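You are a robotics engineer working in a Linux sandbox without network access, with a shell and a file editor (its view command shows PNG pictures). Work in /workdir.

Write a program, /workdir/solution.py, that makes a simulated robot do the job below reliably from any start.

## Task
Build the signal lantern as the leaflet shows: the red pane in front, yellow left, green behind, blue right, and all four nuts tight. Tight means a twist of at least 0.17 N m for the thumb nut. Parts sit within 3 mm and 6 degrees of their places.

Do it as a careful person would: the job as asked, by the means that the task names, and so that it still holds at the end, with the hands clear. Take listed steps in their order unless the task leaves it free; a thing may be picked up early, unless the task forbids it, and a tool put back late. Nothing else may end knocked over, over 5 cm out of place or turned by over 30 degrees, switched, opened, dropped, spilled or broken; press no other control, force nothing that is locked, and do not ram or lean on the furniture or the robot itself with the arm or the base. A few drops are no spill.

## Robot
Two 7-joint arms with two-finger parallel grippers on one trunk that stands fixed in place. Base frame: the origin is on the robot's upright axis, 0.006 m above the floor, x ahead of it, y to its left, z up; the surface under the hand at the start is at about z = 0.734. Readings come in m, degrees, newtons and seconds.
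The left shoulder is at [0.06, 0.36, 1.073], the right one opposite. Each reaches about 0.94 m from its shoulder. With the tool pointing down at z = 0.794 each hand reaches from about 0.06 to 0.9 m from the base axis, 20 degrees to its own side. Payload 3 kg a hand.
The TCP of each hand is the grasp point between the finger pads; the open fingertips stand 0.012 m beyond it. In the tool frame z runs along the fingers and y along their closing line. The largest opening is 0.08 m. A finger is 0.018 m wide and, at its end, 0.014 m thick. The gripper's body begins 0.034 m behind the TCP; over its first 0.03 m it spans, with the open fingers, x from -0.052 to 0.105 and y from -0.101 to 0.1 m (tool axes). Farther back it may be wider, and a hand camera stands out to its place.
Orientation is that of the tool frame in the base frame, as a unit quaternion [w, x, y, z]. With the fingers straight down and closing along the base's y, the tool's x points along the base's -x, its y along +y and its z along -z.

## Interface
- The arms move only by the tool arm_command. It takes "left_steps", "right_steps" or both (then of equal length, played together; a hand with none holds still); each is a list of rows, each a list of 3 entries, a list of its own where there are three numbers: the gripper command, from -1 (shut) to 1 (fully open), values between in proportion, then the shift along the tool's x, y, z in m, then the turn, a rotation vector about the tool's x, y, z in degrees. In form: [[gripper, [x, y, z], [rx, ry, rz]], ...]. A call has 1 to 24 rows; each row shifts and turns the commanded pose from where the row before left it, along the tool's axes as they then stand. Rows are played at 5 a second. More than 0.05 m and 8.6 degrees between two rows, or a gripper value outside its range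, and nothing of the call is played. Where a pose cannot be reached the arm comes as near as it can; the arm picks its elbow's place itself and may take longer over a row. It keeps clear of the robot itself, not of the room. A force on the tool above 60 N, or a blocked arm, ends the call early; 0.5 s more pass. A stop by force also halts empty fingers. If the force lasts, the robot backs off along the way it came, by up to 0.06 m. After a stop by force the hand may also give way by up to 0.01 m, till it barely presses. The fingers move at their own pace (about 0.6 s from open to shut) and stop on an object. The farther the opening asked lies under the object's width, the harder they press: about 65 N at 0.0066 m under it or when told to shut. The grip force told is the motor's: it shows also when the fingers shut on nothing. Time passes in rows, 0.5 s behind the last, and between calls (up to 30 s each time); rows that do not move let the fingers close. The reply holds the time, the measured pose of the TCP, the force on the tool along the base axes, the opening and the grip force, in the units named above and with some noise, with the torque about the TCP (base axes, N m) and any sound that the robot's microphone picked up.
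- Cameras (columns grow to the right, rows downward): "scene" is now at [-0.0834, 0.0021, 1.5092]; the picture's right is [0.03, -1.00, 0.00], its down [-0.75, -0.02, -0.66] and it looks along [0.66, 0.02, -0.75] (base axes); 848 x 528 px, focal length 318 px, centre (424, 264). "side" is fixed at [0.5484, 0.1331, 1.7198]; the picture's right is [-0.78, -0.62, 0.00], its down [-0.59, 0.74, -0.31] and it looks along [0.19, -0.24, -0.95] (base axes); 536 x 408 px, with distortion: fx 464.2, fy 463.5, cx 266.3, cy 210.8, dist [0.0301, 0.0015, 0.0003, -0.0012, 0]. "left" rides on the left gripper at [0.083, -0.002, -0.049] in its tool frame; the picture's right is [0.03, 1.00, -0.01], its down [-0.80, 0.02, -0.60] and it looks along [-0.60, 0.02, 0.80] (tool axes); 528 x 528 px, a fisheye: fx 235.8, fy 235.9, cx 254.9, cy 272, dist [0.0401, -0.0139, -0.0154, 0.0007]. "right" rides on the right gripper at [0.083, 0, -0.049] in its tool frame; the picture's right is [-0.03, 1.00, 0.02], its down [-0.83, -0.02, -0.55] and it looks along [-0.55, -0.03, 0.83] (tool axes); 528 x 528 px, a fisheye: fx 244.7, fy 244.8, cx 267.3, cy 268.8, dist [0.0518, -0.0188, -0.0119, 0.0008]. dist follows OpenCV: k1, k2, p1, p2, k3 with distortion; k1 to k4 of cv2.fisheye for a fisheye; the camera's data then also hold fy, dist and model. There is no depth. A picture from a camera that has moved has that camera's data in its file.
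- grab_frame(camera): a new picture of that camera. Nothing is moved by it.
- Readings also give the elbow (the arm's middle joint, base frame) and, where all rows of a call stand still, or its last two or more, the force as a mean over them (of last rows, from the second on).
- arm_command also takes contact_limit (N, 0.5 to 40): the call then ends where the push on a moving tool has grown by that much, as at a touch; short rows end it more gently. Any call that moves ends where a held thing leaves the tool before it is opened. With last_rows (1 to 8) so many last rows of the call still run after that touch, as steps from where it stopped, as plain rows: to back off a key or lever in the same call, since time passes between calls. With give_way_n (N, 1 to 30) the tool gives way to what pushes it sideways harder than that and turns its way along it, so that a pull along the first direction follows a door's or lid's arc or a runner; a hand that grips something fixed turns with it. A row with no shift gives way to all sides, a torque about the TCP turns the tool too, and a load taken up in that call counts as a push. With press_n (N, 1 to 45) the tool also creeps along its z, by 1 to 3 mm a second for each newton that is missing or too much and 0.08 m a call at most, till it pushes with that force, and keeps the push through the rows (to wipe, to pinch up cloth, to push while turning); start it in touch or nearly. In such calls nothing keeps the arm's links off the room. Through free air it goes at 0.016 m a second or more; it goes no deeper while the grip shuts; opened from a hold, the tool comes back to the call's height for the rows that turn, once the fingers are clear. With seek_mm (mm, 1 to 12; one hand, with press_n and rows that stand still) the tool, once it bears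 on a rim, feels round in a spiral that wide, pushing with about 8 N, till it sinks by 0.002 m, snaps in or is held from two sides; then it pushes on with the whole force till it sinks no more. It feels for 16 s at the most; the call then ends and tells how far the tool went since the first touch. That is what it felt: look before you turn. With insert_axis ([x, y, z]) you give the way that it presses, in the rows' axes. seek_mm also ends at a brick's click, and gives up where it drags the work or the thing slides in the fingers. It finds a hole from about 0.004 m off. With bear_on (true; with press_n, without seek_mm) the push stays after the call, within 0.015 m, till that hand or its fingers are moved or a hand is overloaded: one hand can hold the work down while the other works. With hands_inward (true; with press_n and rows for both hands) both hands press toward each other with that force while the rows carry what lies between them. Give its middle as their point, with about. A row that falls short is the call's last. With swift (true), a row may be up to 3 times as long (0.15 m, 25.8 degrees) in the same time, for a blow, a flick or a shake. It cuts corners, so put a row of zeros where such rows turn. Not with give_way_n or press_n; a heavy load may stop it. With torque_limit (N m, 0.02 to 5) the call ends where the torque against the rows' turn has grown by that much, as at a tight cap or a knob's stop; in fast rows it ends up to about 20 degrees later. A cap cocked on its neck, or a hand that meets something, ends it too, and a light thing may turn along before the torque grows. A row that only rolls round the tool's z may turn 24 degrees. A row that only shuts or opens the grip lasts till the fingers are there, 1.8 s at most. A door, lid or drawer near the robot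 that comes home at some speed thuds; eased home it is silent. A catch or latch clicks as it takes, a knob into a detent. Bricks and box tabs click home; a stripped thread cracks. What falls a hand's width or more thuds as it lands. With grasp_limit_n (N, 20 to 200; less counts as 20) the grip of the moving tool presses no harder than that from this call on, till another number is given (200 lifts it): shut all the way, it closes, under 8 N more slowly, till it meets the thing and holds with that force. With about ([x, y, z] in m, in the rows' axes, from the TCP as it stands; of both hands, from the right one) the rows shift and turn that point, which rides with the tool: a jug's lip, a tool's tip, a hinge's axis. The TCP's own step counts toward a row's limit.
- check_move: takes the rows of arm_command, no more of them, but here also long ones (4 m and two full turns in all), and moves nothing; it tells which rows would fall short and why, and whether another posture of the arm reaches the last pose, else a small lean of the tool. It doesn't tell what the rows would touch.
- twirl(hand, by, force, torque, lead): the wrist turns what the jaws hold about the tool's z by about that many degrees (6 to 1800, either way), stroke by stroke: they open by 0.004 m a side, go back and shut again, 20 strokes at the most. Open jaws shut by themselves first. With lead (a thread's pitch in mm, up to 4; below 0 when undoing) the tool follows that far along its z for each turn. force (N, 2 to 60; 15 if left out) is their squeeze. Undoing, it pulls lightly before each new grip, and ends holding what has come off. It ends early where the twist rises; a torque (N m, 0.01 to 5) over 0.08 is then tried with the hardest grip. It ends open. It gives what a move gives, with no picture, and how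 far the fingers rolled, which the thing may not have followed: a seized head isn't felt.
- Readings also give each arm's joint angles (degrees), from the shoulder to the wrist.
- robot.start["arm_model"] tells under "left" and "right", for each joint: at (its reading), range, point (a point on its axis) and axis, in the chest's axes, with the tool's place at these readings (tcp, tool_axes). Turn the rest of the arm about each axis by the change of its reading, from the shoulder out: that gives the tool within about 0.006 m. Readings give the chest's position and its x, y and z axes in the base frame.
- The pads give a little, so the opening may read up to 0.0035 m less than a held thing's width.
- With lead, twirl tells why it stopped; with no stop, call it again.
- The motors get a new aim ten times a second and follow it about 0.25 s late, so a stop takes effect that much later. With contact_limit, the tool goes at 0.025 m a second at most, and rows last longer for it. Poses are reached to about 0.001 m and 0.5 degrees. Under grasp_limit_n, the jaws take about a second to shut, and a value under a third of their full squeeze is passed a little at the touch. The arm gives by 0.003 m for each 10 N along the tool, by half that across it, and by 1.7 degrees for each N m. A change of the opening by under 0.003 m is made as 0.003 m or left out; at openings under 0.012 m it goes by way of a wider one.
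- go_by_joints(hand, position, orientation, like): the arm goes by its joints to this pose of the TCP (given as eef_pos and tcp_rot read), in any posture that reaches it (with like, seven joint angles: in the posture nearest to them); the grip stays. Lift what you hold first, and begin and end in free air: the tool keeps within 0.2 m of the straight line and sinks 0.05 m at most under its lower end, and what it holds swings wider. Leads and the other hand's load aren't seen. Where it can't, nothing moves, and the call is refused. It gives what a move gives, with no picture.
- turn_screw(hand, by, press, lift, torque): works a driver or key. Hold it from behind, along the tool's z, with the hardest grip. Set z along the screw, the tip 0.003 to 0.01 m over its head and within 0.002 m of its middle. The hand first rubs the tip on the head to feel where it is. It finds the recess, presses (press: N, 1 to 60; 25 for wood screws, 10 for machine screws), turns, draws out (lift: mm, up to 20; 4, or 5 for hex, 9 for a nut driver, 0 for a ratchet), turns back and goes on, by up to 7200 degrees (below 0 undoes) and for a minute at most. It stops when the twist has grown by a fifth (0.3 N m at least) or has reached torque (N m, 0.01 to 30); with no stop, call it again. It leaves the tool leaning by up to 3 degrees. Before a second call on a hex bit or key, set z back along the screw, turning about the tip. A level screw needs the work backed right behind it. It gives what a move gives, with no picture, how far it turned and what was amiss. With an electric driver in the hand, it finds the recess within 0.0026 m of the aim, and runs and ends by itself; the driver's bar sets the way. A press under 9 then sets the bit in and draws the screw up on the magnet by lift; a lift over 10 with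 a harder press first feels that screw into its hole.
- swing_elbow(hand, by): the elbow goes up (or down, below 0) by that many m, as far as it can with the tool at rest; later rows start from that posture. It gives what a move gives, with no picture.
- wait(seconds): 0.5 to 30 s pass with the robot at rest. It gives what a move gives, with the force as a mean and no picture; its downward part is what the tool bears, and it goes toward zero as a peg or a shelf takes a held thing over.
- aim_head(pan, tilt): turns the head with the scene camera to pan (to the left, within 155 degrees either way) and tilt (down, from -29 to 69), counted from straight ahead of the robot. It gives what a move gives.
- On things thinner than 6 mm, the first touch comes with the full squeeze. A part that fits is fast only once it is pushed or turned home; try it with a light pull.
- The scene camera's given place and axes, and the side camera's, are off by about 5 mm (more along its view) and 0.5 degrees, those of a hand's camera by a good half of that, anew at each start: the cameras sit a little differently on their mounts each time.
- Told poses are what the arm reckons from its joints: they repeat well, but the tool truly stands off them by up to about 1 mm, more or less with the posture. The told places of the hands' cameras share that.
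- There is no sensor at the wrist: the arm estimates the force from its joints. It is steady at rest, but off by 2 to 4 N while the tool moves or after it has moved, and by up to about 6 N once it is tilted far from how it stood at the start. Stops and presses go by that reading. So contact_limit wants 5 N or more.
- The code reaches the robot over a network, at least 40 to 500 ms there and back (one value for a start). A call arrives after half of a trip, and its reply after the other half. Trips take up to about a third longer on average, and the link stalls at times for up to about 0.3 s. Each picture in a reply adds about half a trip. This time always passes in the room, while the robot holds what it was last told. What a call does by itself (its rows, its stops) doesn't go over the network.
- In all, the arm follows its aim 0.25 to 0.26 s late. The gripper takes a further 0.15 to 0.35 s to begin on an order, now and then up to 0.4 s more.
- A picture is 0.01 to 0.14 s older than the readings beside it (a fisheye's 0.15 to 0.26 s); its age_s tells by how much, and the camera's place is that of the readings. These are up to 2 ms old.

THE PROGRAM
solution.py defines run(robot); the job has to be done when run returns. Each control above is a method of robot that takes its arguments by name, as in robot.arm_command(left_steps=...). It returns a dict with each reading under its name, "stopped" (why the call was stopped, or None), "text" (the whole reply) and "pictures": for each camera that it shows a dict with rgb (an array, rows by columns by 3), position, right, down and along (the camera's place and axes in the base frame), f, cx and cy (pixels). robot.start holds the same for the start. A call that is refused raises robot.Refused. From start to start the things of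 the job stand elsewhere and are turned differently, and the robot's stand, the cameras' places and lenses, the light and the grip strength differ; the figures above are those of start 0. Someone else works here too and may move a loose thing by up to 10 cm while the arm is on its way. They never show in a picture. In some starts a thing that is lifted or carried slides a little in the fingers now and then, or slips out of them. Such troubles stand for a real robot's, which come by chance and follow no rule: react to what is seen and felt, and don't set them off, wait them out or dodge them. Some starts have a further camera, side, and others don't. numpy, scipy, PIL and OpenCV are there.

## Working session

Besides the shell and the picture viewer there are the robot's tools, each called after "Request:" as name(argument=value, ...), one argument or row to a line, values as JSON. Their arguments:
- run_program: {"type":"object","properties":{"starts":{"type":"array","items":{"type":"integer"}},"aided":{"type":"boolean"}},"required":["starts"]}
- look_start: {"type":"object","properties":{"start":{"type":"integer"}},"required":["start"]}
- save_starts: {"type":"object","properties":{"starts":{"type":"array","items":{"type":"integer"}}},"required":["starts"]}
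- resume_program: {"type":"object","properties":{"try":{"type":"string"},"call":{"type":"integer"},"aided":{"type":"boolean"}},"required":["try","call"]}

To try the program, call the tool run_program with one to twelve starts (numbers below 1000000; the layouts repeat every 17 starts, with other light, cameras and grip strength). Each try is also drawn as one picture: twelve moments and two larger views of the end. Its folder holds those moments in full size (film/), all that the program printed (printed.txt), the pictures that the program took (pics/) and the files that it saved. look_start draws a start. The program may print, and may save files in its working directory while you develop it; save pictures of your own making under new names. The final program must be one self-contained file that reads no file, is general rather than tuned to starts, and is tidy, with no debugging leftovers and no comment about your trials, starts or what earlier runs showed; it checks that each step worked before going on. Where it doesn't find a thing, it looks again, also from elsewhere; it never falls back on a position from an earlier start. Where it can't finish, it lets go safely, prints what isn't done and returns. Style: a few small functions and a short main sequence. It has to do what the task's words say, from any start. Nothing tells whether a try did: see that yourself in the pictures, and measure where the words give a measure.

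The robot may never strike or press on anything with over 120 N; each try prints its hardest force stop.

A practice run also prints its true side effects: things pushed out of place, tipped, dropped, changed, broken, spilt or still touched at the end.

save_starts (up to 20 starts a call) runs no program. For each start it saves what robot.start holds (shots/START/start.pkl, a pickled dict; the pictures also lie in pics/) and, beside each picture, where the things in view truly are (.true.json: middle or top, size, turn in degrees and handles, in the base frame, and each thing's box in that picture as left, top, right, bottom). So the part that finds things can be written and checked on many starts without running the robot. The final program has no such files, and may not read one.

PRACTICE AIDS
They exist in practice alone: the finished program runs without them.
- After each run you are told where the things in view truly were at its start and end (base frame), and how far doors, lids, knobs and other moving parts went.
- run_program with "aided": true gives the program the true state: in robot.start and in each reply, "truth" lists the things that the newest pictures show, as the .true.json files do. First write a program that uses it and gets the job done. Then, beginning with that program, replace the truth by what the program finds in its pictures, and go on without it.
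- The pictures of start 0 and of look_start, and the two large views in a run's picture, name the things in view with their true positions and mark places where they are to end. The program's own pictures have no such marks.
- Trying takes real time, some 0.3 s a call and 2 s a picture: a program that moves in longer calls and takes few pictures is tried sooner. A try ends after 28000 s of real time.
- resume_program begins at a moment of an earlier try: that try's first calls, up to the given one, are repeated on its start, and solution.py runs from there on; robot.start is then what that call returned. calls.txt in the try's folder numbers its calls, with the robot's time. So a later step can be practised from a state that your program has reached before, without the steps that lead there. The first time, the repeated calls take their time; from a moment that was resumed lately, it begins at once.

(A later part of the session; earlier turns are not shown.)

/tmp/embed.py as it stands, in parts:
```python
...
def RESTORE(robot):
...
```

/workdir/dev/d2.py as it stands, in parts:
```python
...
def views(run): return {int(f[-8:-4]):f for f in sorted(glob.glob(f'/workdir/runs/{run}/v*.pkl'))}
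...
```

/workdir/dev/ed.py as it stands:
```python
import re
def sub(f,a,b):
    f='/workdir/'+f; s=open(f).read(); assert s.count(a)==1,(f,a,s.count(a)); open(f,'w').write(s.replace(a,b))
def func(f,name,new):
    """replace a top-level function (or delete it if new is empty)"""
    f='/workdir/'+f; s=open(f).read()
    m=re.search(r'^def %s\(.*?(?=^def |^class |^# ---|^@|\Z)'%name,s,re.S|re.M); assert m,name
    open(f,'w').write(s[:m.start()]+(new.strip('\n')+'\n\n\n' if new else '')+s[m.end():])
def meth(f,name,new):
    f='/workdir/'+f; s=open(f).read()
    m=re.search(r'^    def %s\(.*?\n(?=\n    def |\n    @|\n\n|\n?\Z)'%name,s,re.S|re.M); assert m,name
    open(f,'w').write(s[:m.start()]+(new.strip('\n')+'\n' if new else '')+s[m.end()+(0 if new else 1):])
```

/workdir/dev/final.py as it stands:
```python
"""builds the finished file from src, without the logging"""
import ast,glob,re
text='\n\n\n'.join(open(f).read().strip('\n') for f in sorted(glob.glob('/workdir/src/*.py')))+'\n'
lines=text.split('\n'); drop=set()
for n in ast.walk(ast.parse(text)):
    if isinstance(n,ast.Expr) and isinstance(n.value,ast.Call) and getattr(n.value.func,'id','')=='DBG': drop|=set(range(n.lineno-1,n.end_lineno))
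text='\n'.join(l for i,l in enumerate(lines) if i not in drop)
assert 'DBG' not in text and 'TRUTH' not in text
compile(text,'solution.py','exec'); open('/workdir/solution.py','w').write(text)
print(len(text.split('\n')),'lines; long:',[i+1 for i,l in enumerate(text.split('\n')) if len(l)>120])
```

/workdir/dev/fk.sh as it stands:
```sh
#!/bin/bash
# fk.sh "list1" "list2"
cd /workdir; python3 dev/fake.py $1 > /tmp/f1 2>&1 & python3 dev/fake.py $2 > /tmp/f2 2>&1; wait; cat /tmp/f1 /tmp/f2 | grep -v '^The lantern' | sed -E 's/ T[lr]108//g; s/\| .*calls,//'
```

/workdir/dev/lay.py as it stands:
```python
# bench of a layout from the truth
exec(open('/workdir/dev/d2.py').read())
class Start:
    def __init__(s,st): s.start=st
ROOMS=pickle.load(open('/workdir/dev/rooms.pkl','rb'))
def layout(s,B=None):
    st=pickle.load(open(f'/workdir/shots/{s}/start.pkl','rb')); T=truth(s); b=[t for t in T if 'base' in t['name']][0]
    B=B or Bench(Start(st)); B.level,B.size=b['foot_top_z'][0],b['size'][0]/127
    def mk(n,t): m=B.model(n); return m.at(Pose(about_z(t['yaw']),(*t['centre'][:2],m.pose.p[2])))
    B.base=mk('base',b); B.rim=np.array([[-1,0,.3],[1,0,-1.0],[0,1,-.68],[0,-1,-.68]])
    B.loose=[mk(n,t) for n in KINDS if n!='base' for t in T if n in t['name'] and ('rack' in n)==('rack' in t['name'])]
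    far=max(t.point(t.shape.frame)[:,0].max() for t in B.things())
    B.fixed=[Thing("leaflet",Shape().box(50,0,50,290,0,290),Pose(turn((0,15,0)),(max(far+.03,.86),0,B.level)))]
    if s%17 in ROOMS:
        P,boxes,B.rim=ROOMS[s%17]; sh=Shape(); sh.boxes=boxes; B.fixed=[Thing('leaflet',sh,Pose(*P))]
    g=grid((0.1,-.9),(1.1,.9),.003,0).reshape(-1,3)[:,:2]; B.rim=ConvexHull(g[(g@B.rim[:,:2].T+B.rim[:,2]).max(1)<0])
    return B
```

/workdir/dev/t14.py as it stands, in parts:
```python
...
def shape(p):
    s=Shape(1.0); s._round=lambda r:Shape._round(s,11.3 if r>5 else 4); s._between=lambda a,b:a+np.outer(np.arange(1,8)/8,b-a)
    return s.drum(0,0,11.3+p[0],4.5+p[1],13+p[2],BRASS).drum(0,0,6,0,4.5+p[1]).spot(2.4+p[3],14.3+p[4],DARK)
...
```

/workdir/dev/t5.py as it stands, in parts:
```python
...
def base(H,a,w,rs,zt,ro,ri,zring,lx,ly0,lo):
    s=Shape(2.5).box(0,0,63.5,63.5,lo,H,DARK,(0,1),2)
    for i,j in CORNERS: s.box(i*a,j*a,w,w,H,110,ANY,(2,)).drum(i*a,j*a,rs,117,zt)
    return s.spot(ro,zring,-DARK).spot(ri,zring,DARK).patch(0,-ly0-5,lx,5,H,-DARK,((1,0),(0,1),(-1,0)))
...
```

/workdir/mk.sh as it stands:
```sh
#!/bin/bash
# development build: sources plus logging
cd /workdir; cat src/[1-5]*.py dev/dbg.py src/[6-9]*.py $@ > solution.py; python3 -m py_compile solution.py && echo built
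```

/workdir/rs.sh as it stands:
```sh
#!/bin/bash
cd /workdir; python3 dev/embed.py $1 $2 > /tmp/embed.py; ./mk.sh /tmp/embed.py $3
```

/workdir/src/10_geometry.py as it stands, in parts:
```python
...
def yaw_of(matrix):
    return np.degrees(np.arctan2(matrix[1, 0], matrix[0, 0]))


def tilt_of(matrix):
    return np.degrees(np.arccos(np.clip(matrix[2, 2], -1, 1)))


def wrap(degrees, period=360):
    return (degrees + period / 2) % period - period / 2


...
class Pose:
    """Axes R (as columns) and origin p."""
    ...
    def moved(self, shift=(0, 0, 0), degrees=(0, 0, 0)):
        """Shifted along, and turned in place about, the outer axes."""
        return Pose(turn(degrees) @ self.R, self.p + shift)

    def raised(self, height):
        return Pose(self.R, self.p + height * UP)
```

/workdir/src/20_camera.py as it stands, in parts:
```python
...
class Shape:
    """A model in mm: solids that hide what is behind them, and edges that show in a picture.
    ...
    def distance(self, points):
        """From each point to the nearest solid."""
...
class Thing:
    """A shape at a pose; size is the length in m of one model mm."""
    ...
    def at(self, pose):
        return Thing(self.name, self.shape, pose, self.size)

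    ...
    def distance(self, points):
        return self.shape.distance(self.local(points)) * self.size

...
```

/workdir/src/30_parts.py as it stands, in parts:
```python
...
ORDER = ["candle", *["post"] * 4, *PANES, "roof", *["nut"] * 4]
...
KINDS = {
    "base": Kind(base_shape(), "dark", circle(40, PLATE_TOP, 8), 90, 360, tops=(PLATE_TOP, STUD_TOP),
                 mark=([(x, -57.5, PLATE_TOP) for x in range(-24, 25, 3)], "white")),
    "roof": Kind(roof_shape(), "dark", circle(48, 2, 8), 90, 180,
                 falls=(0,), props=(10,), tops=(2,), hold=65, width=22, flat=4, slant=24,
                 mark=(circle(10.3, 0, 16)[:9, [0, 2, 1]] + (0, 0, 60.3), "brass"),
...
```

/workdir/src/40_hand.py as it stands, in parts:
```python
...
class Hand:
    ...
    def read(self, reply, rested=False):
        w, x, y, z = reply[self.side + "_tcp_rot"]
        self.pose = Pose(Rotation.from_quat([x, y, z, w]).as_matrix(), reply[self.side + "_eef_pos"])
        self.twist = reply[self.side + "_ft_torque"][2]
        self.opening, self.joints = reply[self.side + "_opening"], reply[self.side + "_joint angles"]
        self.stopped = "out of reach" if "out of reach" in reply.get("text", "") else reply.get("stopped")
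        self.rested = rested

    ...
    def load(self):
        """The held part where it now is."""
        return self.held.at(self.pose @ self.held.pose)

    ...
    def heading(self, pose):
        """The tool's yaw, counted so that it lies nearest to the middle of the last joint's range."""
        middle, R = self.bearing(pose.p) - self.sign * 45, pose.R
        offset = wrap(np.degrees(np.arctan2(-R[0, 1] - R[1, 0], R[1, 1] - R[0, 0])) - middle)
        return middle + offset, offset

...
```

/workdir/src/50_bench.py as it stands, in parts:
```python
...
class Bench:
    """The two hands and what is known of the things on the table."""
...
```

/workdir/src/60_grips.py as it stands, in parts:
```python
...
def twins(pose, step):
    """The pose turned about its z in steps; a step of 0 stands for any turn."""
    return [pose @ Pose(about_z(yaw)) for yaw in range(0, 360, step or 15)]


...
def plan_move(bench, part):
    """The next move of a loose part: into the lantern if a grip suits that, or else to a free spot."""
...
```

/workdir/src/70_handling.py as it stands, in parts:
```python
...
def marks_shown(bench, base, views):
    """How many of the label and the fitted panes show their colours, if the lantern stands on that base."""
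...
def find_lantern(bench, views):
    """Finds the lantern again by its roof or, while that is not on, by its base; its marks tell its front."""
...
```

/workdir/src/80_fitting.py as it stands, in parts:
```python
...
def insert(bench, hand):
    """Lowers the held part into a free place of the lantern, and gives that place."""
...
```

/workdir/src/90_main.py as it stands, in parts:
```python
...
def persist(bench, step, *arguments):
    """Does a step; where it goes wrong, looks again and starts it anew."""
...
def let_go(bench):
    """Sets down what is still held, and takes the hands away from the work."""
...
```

Request:
resume_program(
  try="049_start845",
  call=89,
)

```text
start 845: the program ran to its end; ended at 366 s after 113 calls; force stops 0; side effects: none; picture: runs/050_start845/film.png
truly, at the start (base frame, m): lantern base middle [0.699, -0.087, 0.796], turned -92.0 degrees; lantern candle middle [0.878, -0.076, 0.76], turned -19.0 degrees; corner post middle [0.836, 0.235, 0.789], turned 101.0 degrees; corner post middle [0.843, 0.185, 0.789], turned 99.0 degrees; corner post middle [0.851, 0.134, 0.789], turned 99.0 degrees; corner post middle [0.859, 0.083, 0.789], turned 99.0 degrees; blue pane middle [0.787, -0.369, 0.788], turned 87.0 degrees; red pane middle [0.793, -0.261, 0.788], turned -93.0 degrees; green pane middle [0.849, -0.264, 0.788], turned -93.0 degrees; yellow pane middle [0.843, -0.372, 0.788], turned 87.0 degrees; lantern roof middle [0.522, -0.123, 0.769], turned 131.0 degrees; thumb nut middle [0.683, 0.067, 0.741], turned -110.0 degrees; thumb nut middle [0.743, 0.073, 0.741], turned -60.0 degrees; thumb nut middle [0.767, 0.191, 0.741], turned -100.0 degrees; thumb nut middle [0.727, 0.134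, 0.741], turned -48.0 degrees; post rack middle [0.847, 0.159, 0.745], turned -81.0 degrees
truly, at the end (base frame, m): lantern base middle [0.598, -0.071, 0.796], turned -92.0 degrees; lantern candle middle [0.598, -0.071, 0.775], turned 41.0 degrees; corner post middle [0.55, -0.116, 0.798], turned 88.0 degrees; corner post middle [0.843, 0.185, 0.789], turned 99.0 degrees; corner post middle [0.851, 0.134, 0.789], turned 99.0 degrees; corner post middle [0.859, 0.083, 0.789], turned 99.0 degrees; blue pane middle [0.787, -0.369, 0.788], turned 87.0 degrees; red pane middle [0.793, -0.261, 0.788], turned -93.0 degrees; green pane middle [0.849, -0.264, 0.788], turned -93.0 degrees; yellow pane middle [0.843, -0.372, 0.788], turned 87.0 degrees; lantern roof middle [0.54, 0.2, 0.769], turned 135.0 degrees; thumb nut middle [0.683, 0.067, 0.741], turned -110.0 degrees; thumb nut middle [0.743, 0.073, 0.741], turned -60.0 degrees; thumb nut middle [0.767, 0.191, 0.741], turned -100.0 degrees; thumb nut middle [0.727, 0.134, 0.741], turned -48.0 degrees
built
```

```bash
cd /workdir; grep -E "check|plan|take|TROUBLE" runs/050_start845/log.txt | cut -c1-160; cat > dev/t33.py <<'E'
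# margin of the far candle in layout 12: vary level, size and the leaflet's distance
exec(open('/workdir/dev/lay.py').read())
import base64
DBG=lambda *a,**k:None
Bench.allows=lambda *a:True
r=pickle.load(open('/workdir/runs/049_start845/v0089.pkl','rb'))
print(r['level'], r['fixed'][0][0][1], r['fixed'][0][1])
for dz in (0,-.005,-.01):
  for dx in (0,-.01,-.02):
    B=layout(12); s=r['size']; mk=lambda n,p:Thing(n,KINDS[n].shape,Pose(*p).raised(dz),s)
    B.level,B.size=r['level']+dz,s; B.base=mk('base',r['base']); B.loose=[mk(*x) for x in r['loose']]
    B.fixed=[Thing('leaflet',Shape(),Pose(*p).moved((dx,0,dz))) for p,_ in r['fixed']]; B.fixed[0].shape.boxes=r['fixed'][0][1]
    c=[t for t in B.loose if t.name=='candle'][0]
    p=plan_move(B,c); print(dz,dx,round(p.effort,1),p.hand and (p.hand.side,round(p.hand.heading(c.pose@p.stance@p.grip)[1]),round(180-tilt_of(p.grip.R))), round(B.fixed[0].distance(c.pose.p[None])[0],3))
E
python3 dev/t33.py
```

```text
[1] plan candle inf 0 -> 0 0.015
[8] plan candle 4.5 0 -> 0 0.0
[8] take candle right -34 32.0 0.017 lean 0.0 0.0
[34] plan candle 0.0 0 -> 0 0.015
[34] take candle right 6 0.0 0.3105 lean 0.0 0.0
[69] plan post 2.1 0 -> 0 0.014
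[69] plan post 1.0 0 -> 0 0.014
[69] plan post inf 0 -> 0 0.014
[69] plan post inf 0 -> 0 0.0
[69] plan post inf 0 -> 0 0.014
[69] plan post inf 0 -> 0 0.0
[69] take post left -23 0.0 0.0224 lean 0.0 0.0
0.7347521556846434 [ 0.94 -0.08  0.73] [(array([   0., -228.,    0.]), array([ 40., 212., 340.]))]
0 0 7.5 ('right', -34, 32) 0.068
0 -0.01 7.5 ('right', -34, 32) 0.058
0 -0.02 7.5 ('right', -34, 32) 0.048
-0.005 0 7.6 ('right', -34, 32) 0.068
-0.005 -0.01 7.6 ('right', -34, 32) 0.058
-0.005 -0.02 7.6 ('right', -34, 32) 0.048
-0.01 0 7.7 ('right', -34, 32) 0.068
-0.01 -0.01 7.7 ('right', -34, 32) 0.058
-0.01 -0.02 7.7 ('right', -34, 32) 0.048
```

```bash
cd /workdir && python3 - <<'E'
import sys; sys.path.insert(0,'dev')
from ed import *
sub('dev/lay.py',"""    def mk(n,t): m""","""    import os; dz=float(os.environ.get('LEVEL',B.level))-B.level; B.level+=dz
    def mk(n,t): m""")
sub('dev/lay.py',"Thing('leaflet',sh,Pose(*P))","Thing('leaflet',sh,Pose(*P).raised(dz))")
E
LEVEL=0.727 dev/fk.sh "0 1 2 3 4 5 6 7 8" "9 10 11 12 13 14 15 16" | sed -E 's/DRAW([a-z]+) [^]]*\]/D/g; s/site\([^)]*\) //g'
```

```text
0 D ca/l po/l po/l po/l po/l ye/r gr/r re/r bl/r ro/l nu/r nu/l nu/l nu/l  52s cpu 0 checks
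1 D ca/l po/r po/l po/l po/l ye/r gr/r re/r bl/r ro/r nu/r nu/r nu/l nu/l Tl102  52s cpu 0 checks
2 ca/l po/l po/l po/l8 po/l16 ye/r gr/r re/r (4.9) bl/r16L3 ro/l nu/r nu/l nu/l nu/l  30s cpu 4 checks
3 D ca/l po/l po/l po/l po/l ye/r gr/r re/r bl/r ro/r nu/l nu/l nu/l Tr102 nu/l8  33s cpu 0 checks
4 D ca/l po/l po/l po/l po/l ye/r gr/r re/r bl/r ro/l nu/r nu/r nu/l nu/l  26s cpu 0 checks
5 D ca/l po/r po/l po/l po/l ye/r gr/r re/r bl/r ro/r nu/r nu/l nu/r nu/l  45s cpu 0 checks
6 ro/l SET D ca/l po/l po/l po/l po/l8 ye/r (7.2) gr/r9L3 re/r bl/r ro/l nu/l nu/l nu/r nu/l  21s cpu 0 checks
7 ca/l po/l po/l po/l po/l ye/r (5.0) gr/r6L6 re/r bl/r ro/l nu/l nu/l nu/l nu/l8  29s cpu 0 checks
8 D ca/l po/l po/l po/l po/l ye/r gr/r re/r bl/r ro/l nu/l nu/l nu/l nu/l  25s cpu 0 checks
9 ca/l po/l po/l po/l po/l ye/r gr/r re/r bl/r ro/r nu/l nu/l nu/l nu/l  18s cpu 0 checks
10 ca/l po/l po/l po/l po/l ye/r (5.8) gr/r10L6 (4.8) re/r16 bl/r ro/r nu/l nu/l nu/l Tr102 nu/l  17s cpu 0 checks
11 D ca/l po/l po/l po/l po/l ye/r gr/r re/r bl/r ro/l nu/l nu/l nu/l nu/l8  25s cpu 0 checks
12 ro/l SET D (7.6) ca/r32 SET ca/r po/l po/l8 po/l24 (4.4) po/l24 ye/r gr/r re/r bl/r ro/l nu/l nu/l nu/l nu/l  40s cpu 31 checks
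13 ro/l SET D (5.9) ca/l16 po/l po/l po/l po/l ye/r gr/r re/r bl/r ro/l nu/l nu/l nu/l nu/l  26s cpu 0 checks
14 ro/l SET D ca/l po/l po/l po/l po/l ye/r gr/r3L3 (5.9) re/r3L3 bl/r ro/l nu/r nu/l nu/l nu/l  20s cpu 0 checks
15 (6.3) ca/l16 po/l po/l po/l po/l ye/r gr/r re/r bl/r ro/l nu/l nu/l nu/l nu/l  44s cpu 0 checks
16 ro/l SET D ca/l po/l po/l po/l po/l ye/r gr/r re/r bl/r ro/l nu/r nu/l nu/l nu/l  33s cpu 0 checks
```

```bash
cd /workdir && cat > /tmp/exp.py <<'E'

def run(robot):
    bench = RESTORE(robot)
    try:
        for count in range(len(bench.fitted), len(ORDER) + 1):
            persist(bench, build_up_to, bench, count)
        print('built')
    finally:
        let_go(bench)
E
./rs.sh 045_start627 528 /tmp/exp.py
```

```text
built
```

Request:
resume_program(
  try="045_start627",
  call=528,
)

```text
start 627: the program ran to its end; ended at 1902 s after 618 calls; force stops 0; side effects: none; picture: runs/051_start627/film.png
truly, at the start (base frame, m): lantern base middle [0.552, 0.003, 0.804], turned -92.0 degrees; lantern candle middle [0.825, 0.005, 0.767], turned -2.0 degrees; corner post middle [0.716, 0.254, 0.796], turned -87.0 degrees; corner post middle [0.718, 0.202, 0.796], turned -95.0 degrees; corner post middle [0.72, 0.15, 0.796], turned 92.0 degrees; corner post middle [0.722, 0.098, 0.796], turned 92.0 degrees; blue pane middle [0.791, -0.181, 0.795], turned 124.0 degrees; red pane middle [0.744, -0.213, 0.795], turned -56.0 degrees; green pane middle [0.729, -0.09, 0.795], turned -56.0 degrees; yellow pane middle [0.682, -0.122, 0.795], turned 124.0 degrees; lantern roof middle [0.479, -0.191, 0.776], turned 124.0 degrees; thumb nut middle [0.658, 0.151, 0.748], turned -79.0 degrees; thumb nut middle [0.636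, 0.232, 0.748], turned -60.0 degrees; thumb nut middle [0.546, 0.181, 0.748], turned -78.0 degrees; thumb nut middle [0.546, 0.137, 0.748], turned 45.0 degrees; pane rack middle [0.736, -0.152, 0.753], turned -56.0 degrees
truly, at the end (base frame, m): lantern base middle [0.547, 0.011, 0.804], turned -113.0 degrees; lantern candle middle [0.547, 0.011, 0.782], turned -100.0 degrees; corner post middle [0.522, 0.073, 0.805], turned -113.0 degrees; corner post middle [0.61, 0.036, 0.805], turned -113.0 degrees; corner post middle [0.572, -0.051, 0.805], turned 66.0 degrees; corner post middle [0.485, -0.014, 0.805], turned 67.0 degrees; blue pane middle [0.529, -0.032, 0.804], turned -23.0 degrees; red pane middle [0.504, 0.029, 0.804], turned -113.0 degrees; green pane middle [0.591, -0.008, 0.804], turned -113.0 degrees; yellow pane middle [0.567, 0.055, 0.804], turned -23.0 degrees; lantern roof middle [0.548, 0.01, 0.89], turned 67.0 degrees; thumb nut middle [0.609, 0.036, 0.865], turned 171.0 degrees; thumb nut middle [0.522, 0.073, 0.865], turned -58.0 degrees; thumb nut middle [0.572, -0.051, 0.865], turned -76.0 degrees; thumb nut middle [0.485, -0.014, 0.865], turned 16.0 degrees
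Trying again: the left hand was stopped: stopped in row 5 (left hand): the held thing left the tool; the commanded pose is now the measured one.
built
```

```bash
cd /workdir && d=$(ls -d runs/05*_start627 | tail -1); echo $d; grep -E "tighten|twists|tight |TROUBLE|marks|spot roof|sight|torque grew" $d/log.txt | sed -E 's/sight \[ *0\. +0\. +0\. +0\. +0\. +0\. /S [/; s/\. arm_command.*torque grew.*/STOP/' | cut -c1-100
```

```text
runs/051_start627
[1] tighten left 54 -54 32.0177
[7] S [  -0.16 -0.11 -0.42 -0.26 -0.29  0.44  0.89] 0.77 [0.68 0.94 0.86 0.96 0.   0.44 0.77 0.   0.
[42] S [  -0.36  0.37  0.13 -0.19 -0.27  0.61  1.21] 0.84 [0.96 0.94 0.   0.94 0.   0.53 0.94 0.   0
[47] S [   0.24  0.46 -0.01 -0.15  0.05  0.7   1.4 ] 0.84 [0.96 0.96 0.   0.93 0.   0.5  0.95 0.   0
[52] S [  -0.43  0.22  0.12 -0.3  -0.22  0.75  1.44] 0.84 [0.99 0.98 0.   0.95 0.   0.47 0.94 0.   0
[57] S [  -0.2   0.38  0.01 -0.15 -0.26  0.81  1.48] 0.83 [0.95 0.97 0.   0.94 0.   0.49 0.95 0.   0
[62] S [  -0.12  0.36  0.03 -0.24 -0.22  0.9   1.51] 0.85 [0.97 1.   0.   0.93 0.   0.51 0.95 0.   0
[64]    STOP
[67] S [  -0.2   0.29 -0.04 -0.19 -0.12  0.78  1.47] 0.77 [0.82 1.   0.84 0.89 0.   0.52 0.77 0.   0
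[71] twists 0.3 -0.1
[71] tight 2160
[78] spot roof [0.726 0.727] [-0.424 -1.309 -0.   ] 
[78] marks [2.765 0.    0.    0.   ]
[96] sight [-0.06 -0.07  0.04 -0.19 -0.07  0.    0.84 -0.35 -1.07  0.07  0.64 -0.29  0.11] 0.87 [1. 
[100] sight [-0.01 -0.01  0.01 -0.1  -0.03 -0.01 -0.13  0.01  0.03 -0.02  0.48 -0.45  0.28] 0.84 [0.
[116] S [   0.28 -0.33  0.07  0.09  0.38 -0.43  0.28] 0.88 [0.13 0.99 0.   0.91 0.   0.55 0.   0.   
[116] tighten right 54 -54 55.4151
[124] S [   0.3   0.97 -0.72  0.01 -0.39 -1.15 -0.13] 0.77 [0.9  0.96 0.   0.64 0.89 0.   0.   0.52 
[159] S [  -0.26  0.6   0.73 -0.13 -0.74 -1.08  0.28] 0.74 [0.97 0.98 0.9  0.52 0.96 0.   0.   0.52 
[164] S [  -0.16  0.14 -0.06 -0.05 -0.75 -1.12  0.21] 0.74 [1.   0.97 0.9  0.52 0.97 0.   0.   0.52 
[169] S [   0.06  0.05  0.09  0.01 -0.68 -1.14  0.3 ] 0.74 [0.97 0.96 0.91 0.51 0.97 0.   0.   0.5  
[174] S [  -0.35  0.46  0.03  0.07 -0.67 -1.1   0.3 ] 0.75 [0.97 0.96 0.91 0.62 0.96 0.   0.   0.5  
[179] S [  -0.25  0.48  0.13  0.14 -0.56 -1.16  0.41] 0.76 [0.99 0.98 0.9  0.62 0.97 0.   0.   0.53 
[181]    STOP
[184] S [  -0.23 -0.   -0.46 -0.12 -0.61 -1.16  0.06] 0.79 [0.9  0.96 0.61 0.6  0.95 0.   0.   0.5  
[188] twists 0.27 0.13
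[191] twists 0.22 0.11
[194] twists 0.35 0.05
[194] tight 2160
[201] spot roof [0.839] [ 0.634 -0.955  0.   ] 
[201] marks [2.188 0.    0.    0.   ]
[222] sight [-0.16 -0.04  0.13  0.05 -0.18  0.01 -0.68  0.19  0.2  -0.11 -0.36 -0.09  0.29] 0.88 [1.
[226] sight [-0.05  0.01  0.04  0.04 -0.04 -0.   -0.05 -0.26  0.36  0.01 -0.4  -0.01  0.47] 0.87 [1.
[241] S [  -0.24 -0.54 -0.22  0.29 -0.42 -0.08  0.21] 0.87 [0.26 0.98 0.   0.95 0.   0.51 0.   0.   
[241] tighten right 54 -54 -40.3564
[249] S [   0.65  1.25 -0.28  0.11 -0.3  -0.71  0.28] 0.7 [1.   1.   0.94 0.6  0.92 0.   0.   0.51 0
[284] S [  -0.67 -0.12  0.34 -0.12 -0.77 -0.71  0.46] 0.75 [0.76 0.99 0.96 0.6  0.   0.   0.94 0.5  
[289] S [  -0.52 -0.27  0.15 -0.41 -0.78 -1.07  0.55] 0.77 [0.74 0.99 0.94 0.59 0.   0.   0.93 0.49 
[294] S [  -0.6  -0.01 -0.05 -0.35 -0.8  -1.07  0.37] 0.78 [0.74 0.99 0.96 0.49 0.   0.   0.93 0.52 
[299] S [  -0.42 -0.19  0.05 -0.34 -0.85 -1.16  0.48] 0.78 [0.77 0.99 0.96 0.49 0.   0.   0.93 0.51 
[304] S [  -0.77 -0.16  0.12 -0.46 -0.97 -1.1   0.63] 0.78 [0.78 1.   0.96 0.51 0.   0.   0.93 0.51 
[306]    STOP
[309] S [  -0.44 -0.52 -0.04 -0.26 -0.74 -0.98  0.67] 0.72 [0.81 0.96 0.75 0.51 0.81 0.   0.95 0.53 
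[313] twists 0.31 0.12
[313] tight 2160
[320] spot roof [0.795 0.792] [ 3.364 -4.934 -0.   ] 
[320] marks [2. 0. 0. 0.]
[337] TROUBLE the left hand was stopped: stopped in row 5 (left hand): the held thing left the tool;
[378] spot roof [0.863] [-0.071  0.456  0.   ] 
[378] marks [3.967 0.    0.    0.   ]
[506] sight [ 0.19  0.02 -0.13 -0.08  0.13 -0.03  0.26 -0.2  -0.06  0.03 -0.53 -1.48  0.82] 0.75 [0.
[510] sight [ 0.25  0.07 -0.18 -0.11  0.04 -0.07  0.03  0.24 -0.09 -0.07 -0.37 -1.33  0.82] 0.74 [0.
[526] S [   0.51 -0.83  0.2  -0.59 -0.35 -1.4   0.99] 0.79 [0.   0.85 0.   0.52 0.   0.   0.   0.61 
[526] tighten left 54 -54 -70.5514
[534] S [  -0.84  0.69  0.44  0.15 -0.26  0.22  1.19] 0.81 [1.   0.97 0.   0.89 0.   0.47 0.94 0.   
[569] S [   0.48  0.69 -0.91 -0.58 -0.21  0.27  0.75] 0.76 [0.65 1.   0.   0.91 0.94 0.48 0.   0.   
[574] S [   0.69 -0.03 -0.23 -0.25 -0.04  0.    0.53] 0.77 [0.76 1.   0.   0.89 0.94 0.49 0.   0.   
[579] S [   0.69  0.21 -0.15 -0.18  0.21  0.03  0.42] 0.77 [0.76 1.   0.   0.91 0.94 0.48 0.   0.   
[584] S [   0.21 -0.09  0.21 -0.18  0.08  0.07  0.43] 0.77 [0.85 1.   0.   0.85 0.93 0.47 0.   0.   
[589] S [   0.62  0.19  0.04 -0.34  0.02  0.05  0.55] 0.78 [0.83 1.   0.   0.86 0.95 0.48 0.   0.   
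[591]    STOP
[594] S [  -0.06 -0.15 -0.48  0.22 -0.2  -0.38  0.11] 0.83 [0.99 1.   0.   0.88 0.95 0.46 0.64 0.   
[598] twists 0.19 -0.05
[601] twists 0.28 -0.1
[604] twists 0.24 -0.14
[604] tight 2160
[611] spot roof [0.738 0.738] [-6.115  9.667  0.   ] 
[611] marks [2. 0. 0. 0.]
```

```bash
cd /workdir && cat > dev/t34.py <<'E'
exec(open('/workdir/dev/lay.py').read())
import re
def bench_of(r):
    B=layout(0); s=r['size']; mk=lambda n,p:Thing(n,KINDS[n].shape,Pose(*p),s)
    B.level,B.size=r['level'],s; B.base=mk('base',r['base']); B.loose=[mk(*x) for x in r['loose']]; B.fitted=[mk(*x) for x in r['fitted']]; B.fixed=[]
    return B
V=views('045_start627'); vs=[load(V[k]) for k in sorted(V) if k<=909][-4:]
B=bench_of(vs[-1].rec); y=yaw_of(B.base.pose.R); find_lantern(B,vs); print('turn',wrap(yaw_of(B.base.pose.R)-y))
for d in sorted(glob.glob('runs/04[59]_start*')):
    if '627' in d: continue
    V=views(d[5:]); out=[]
    for c in map(int,re.findall(r'\[(\d+)\] (?:again|spot base)',open(d+'/log.txt').read())):
        ks=[k for k in sorted(V) if k<=c]; vs=[load(V[k]) for k in ks[-1 if c<120 else -4:]]; B=bench_of(vs[-1].rec)
        m=[marks_shown(B,B.base.at(p),vs) for p in twins(B.base.pose,90)]; out.append('%d:%.1f/%.1f'%(len(B.fitted),m[0],max(m[1:])))
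    print(d[5:],*sorted(set(out)))
E
python3 dev/t34.py; cat > /tmp/exp.py <<'E'

def run(robot):
    bench = RESTORE(robot)
    for n in bench.fitted: n.surplus = 1
    try:
        persist(bench, fit_part, bench, 'nut')
        print('built')
    finally:
        let_go(bench)
E
./rs.sh 049_start838 880 /tmp/exp.py
```

```text
cand roof 0.74 [ 0.56 -0.03  0.89] 1 0 
spot roof [np.float64(0.2971513819367251), np.float64(0.723729653006544)] [  9.79 -20.02  -0.  ] 
marks [np.float64(0.0), np.float64(0.0), np.float64(0.0), np.float64(3.3235294117647056)]
turn -58.66331731137902
045_start601 0:0.0/0.0 3:0.9/0.0 4:0.8/0.0
045_start615 0:1.0/0.6
045_start698 0:1.0/0.0 13:4.3/0.0
045_start699 13:4.1/0.0
045_start701 0:1.0/0.0 10:3.6/0.0
045_start704
045_start706
045_start709 0:1.0/0.0
045_start710 0:1.0/0.0
045_start711 0:1.0/0.0 12:3.0/0.0 13:3.0/0.0 6:1.9/0.0
045_start713 0:0.9/0.0
049_start834 0:0.8/0.0 0:0.9/0.0 0:1.0/0.0 10:4.1/0.0 11:4.1/0.0 12:4.0/0.0 12:4.1/0.0 13:4.1/0.0 9:3.7/0.0
049_start835
049_start836 0:1.0/0.0 11:4.0/0.0 12:4.0/0.0 13:4.0/0.0
049_start837 0:1.0/0.0
049_start838 0:0.8/0.0
049_start840 8:3.0/0.1
049_start841 0:1.0/0.5 12:4.6/0.0 12:4.7/0.0 7:2.9/0.0
049_start843 7:2.9/0.1 9:3.9/0.1
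049_start844 0:0.7/0.0 0:0.8/0.2 0:0.9/0.2 0:1.0/0.1 13:4.0/0.0 1:0.9/0.1
049_start845 0:1.0/0.0
049_start848
049_start850 0:0.8/0.0
built
```

Request:
resume_program(
  try="049_start838",
  call=880,
)

```text
start 838: the program ran to its end; ended at 1817 s after 85 calls; force stops 0; side effects: none; picture: runs/052_start838/film.png
truly, at the start (base frame, m): lantern base middle [0.521, -0.169, 0.802], turned -41.0 degrees; lantern candle middle [0.565, -0.037, 0.765], turned -1.0 degrees; corner post middle [0.792, 0.117, 0.795], turned 168.0 degrees; corner post middle [0.778, 0.066, 0.795], turned 74.0 degrees; corner post middle [0.764, 0.016, 0.795], turned 74.0 degrees; corner post middle [0.75, -0.035, 0.795], turned -19.0 degrees; blue pane middle [0.609, -0.367, 0.794], turned -111.0 degrees; red pane middle [0.569, -0.47, 0.794], turned 69.0 degrees; green pane middle [0.663, -0.387, 0.794], turned -111.0 degrees; yellow pane middle [0.623, -0.491, 0.794], turned 69.0 degrees; lantern roof middle [0.749, -0.247, 0.775], turned -90.0 degrees; thumb nut middle [0.675, -0.058, 0.746], turned -120.0 degrees; thumb nut middle [0.618, 0.015, 0.746], turned -117.0 degrees; thumb nut middle [0.493, -0.048, 0.746], turned 61.0 degrees; thumb nut middle [0.652, 0.075, 0.746], turned -105.0 degrees; post rack middle [0.771, 0.041, 0.75], turned -106.0 degrees
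truly, at the end (base frame, m): lantern base middle [0.459, -0.196, 0.802], turned -41.0 degrees; lantern candle middle [0.459, -0.196, 0.78], turned -42.0 degrees; corner post middle [0.392, -0.202, 0.804], turned 139.0 degrees; corner post middle [0.453, -0.129, 0.804], turned 49.0 degrees; corner post middle [0.526, -0.191, 0.804], turned 49.0 degrees; corner post middle [0.464, -0.264, 0.804], turned -41.0 degrees; blue pane middle [0.496, -0.227, 0.803], turned -130.0 degrees; red pane middle [0.429, -0.233, 0.803], turned 140.0 degrees; green pane middle [0.49, -0.159, 0.803], turned -41.0 degrees; yellow pane middle [0.422, -0.166, 0.803], turned 49.0 degrees; lantern roof middle [0.458, -0.197, 0.89], turned -41.0 degrees; thumb nut middle [0.391, -0.201, 0.87], turned -146.0 degrees; thumb nut middle [0.454, -0.129, 0.864], turned -97.0 degrees; thumb nut middle [0.464, -0.264, 0.864], turned 81.0 degrees; thumb nut middle [0.526, -0.191, 0.864], turned -145.0 degrees; pane rack middle [0.616, -0.429, 0.751], turned -111.0 degrees
Trying again: the right hand was stopped: out of reach.
built
```

```bash
cd /workdir && python3 dev/final.py && cp solution.py /tmp/solution_053.py && rm -rf /tmp/src_h && cp -r src /tmp/src_h && wc solution.py && grep -n -E "DBG|TRUTH|open\(|pickle" solution.py; python3 -m pyflakes solution.py 2>/dev/null | head
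```

```text
1817 lines; long: []
 1816 11082 87468 solution.py
```

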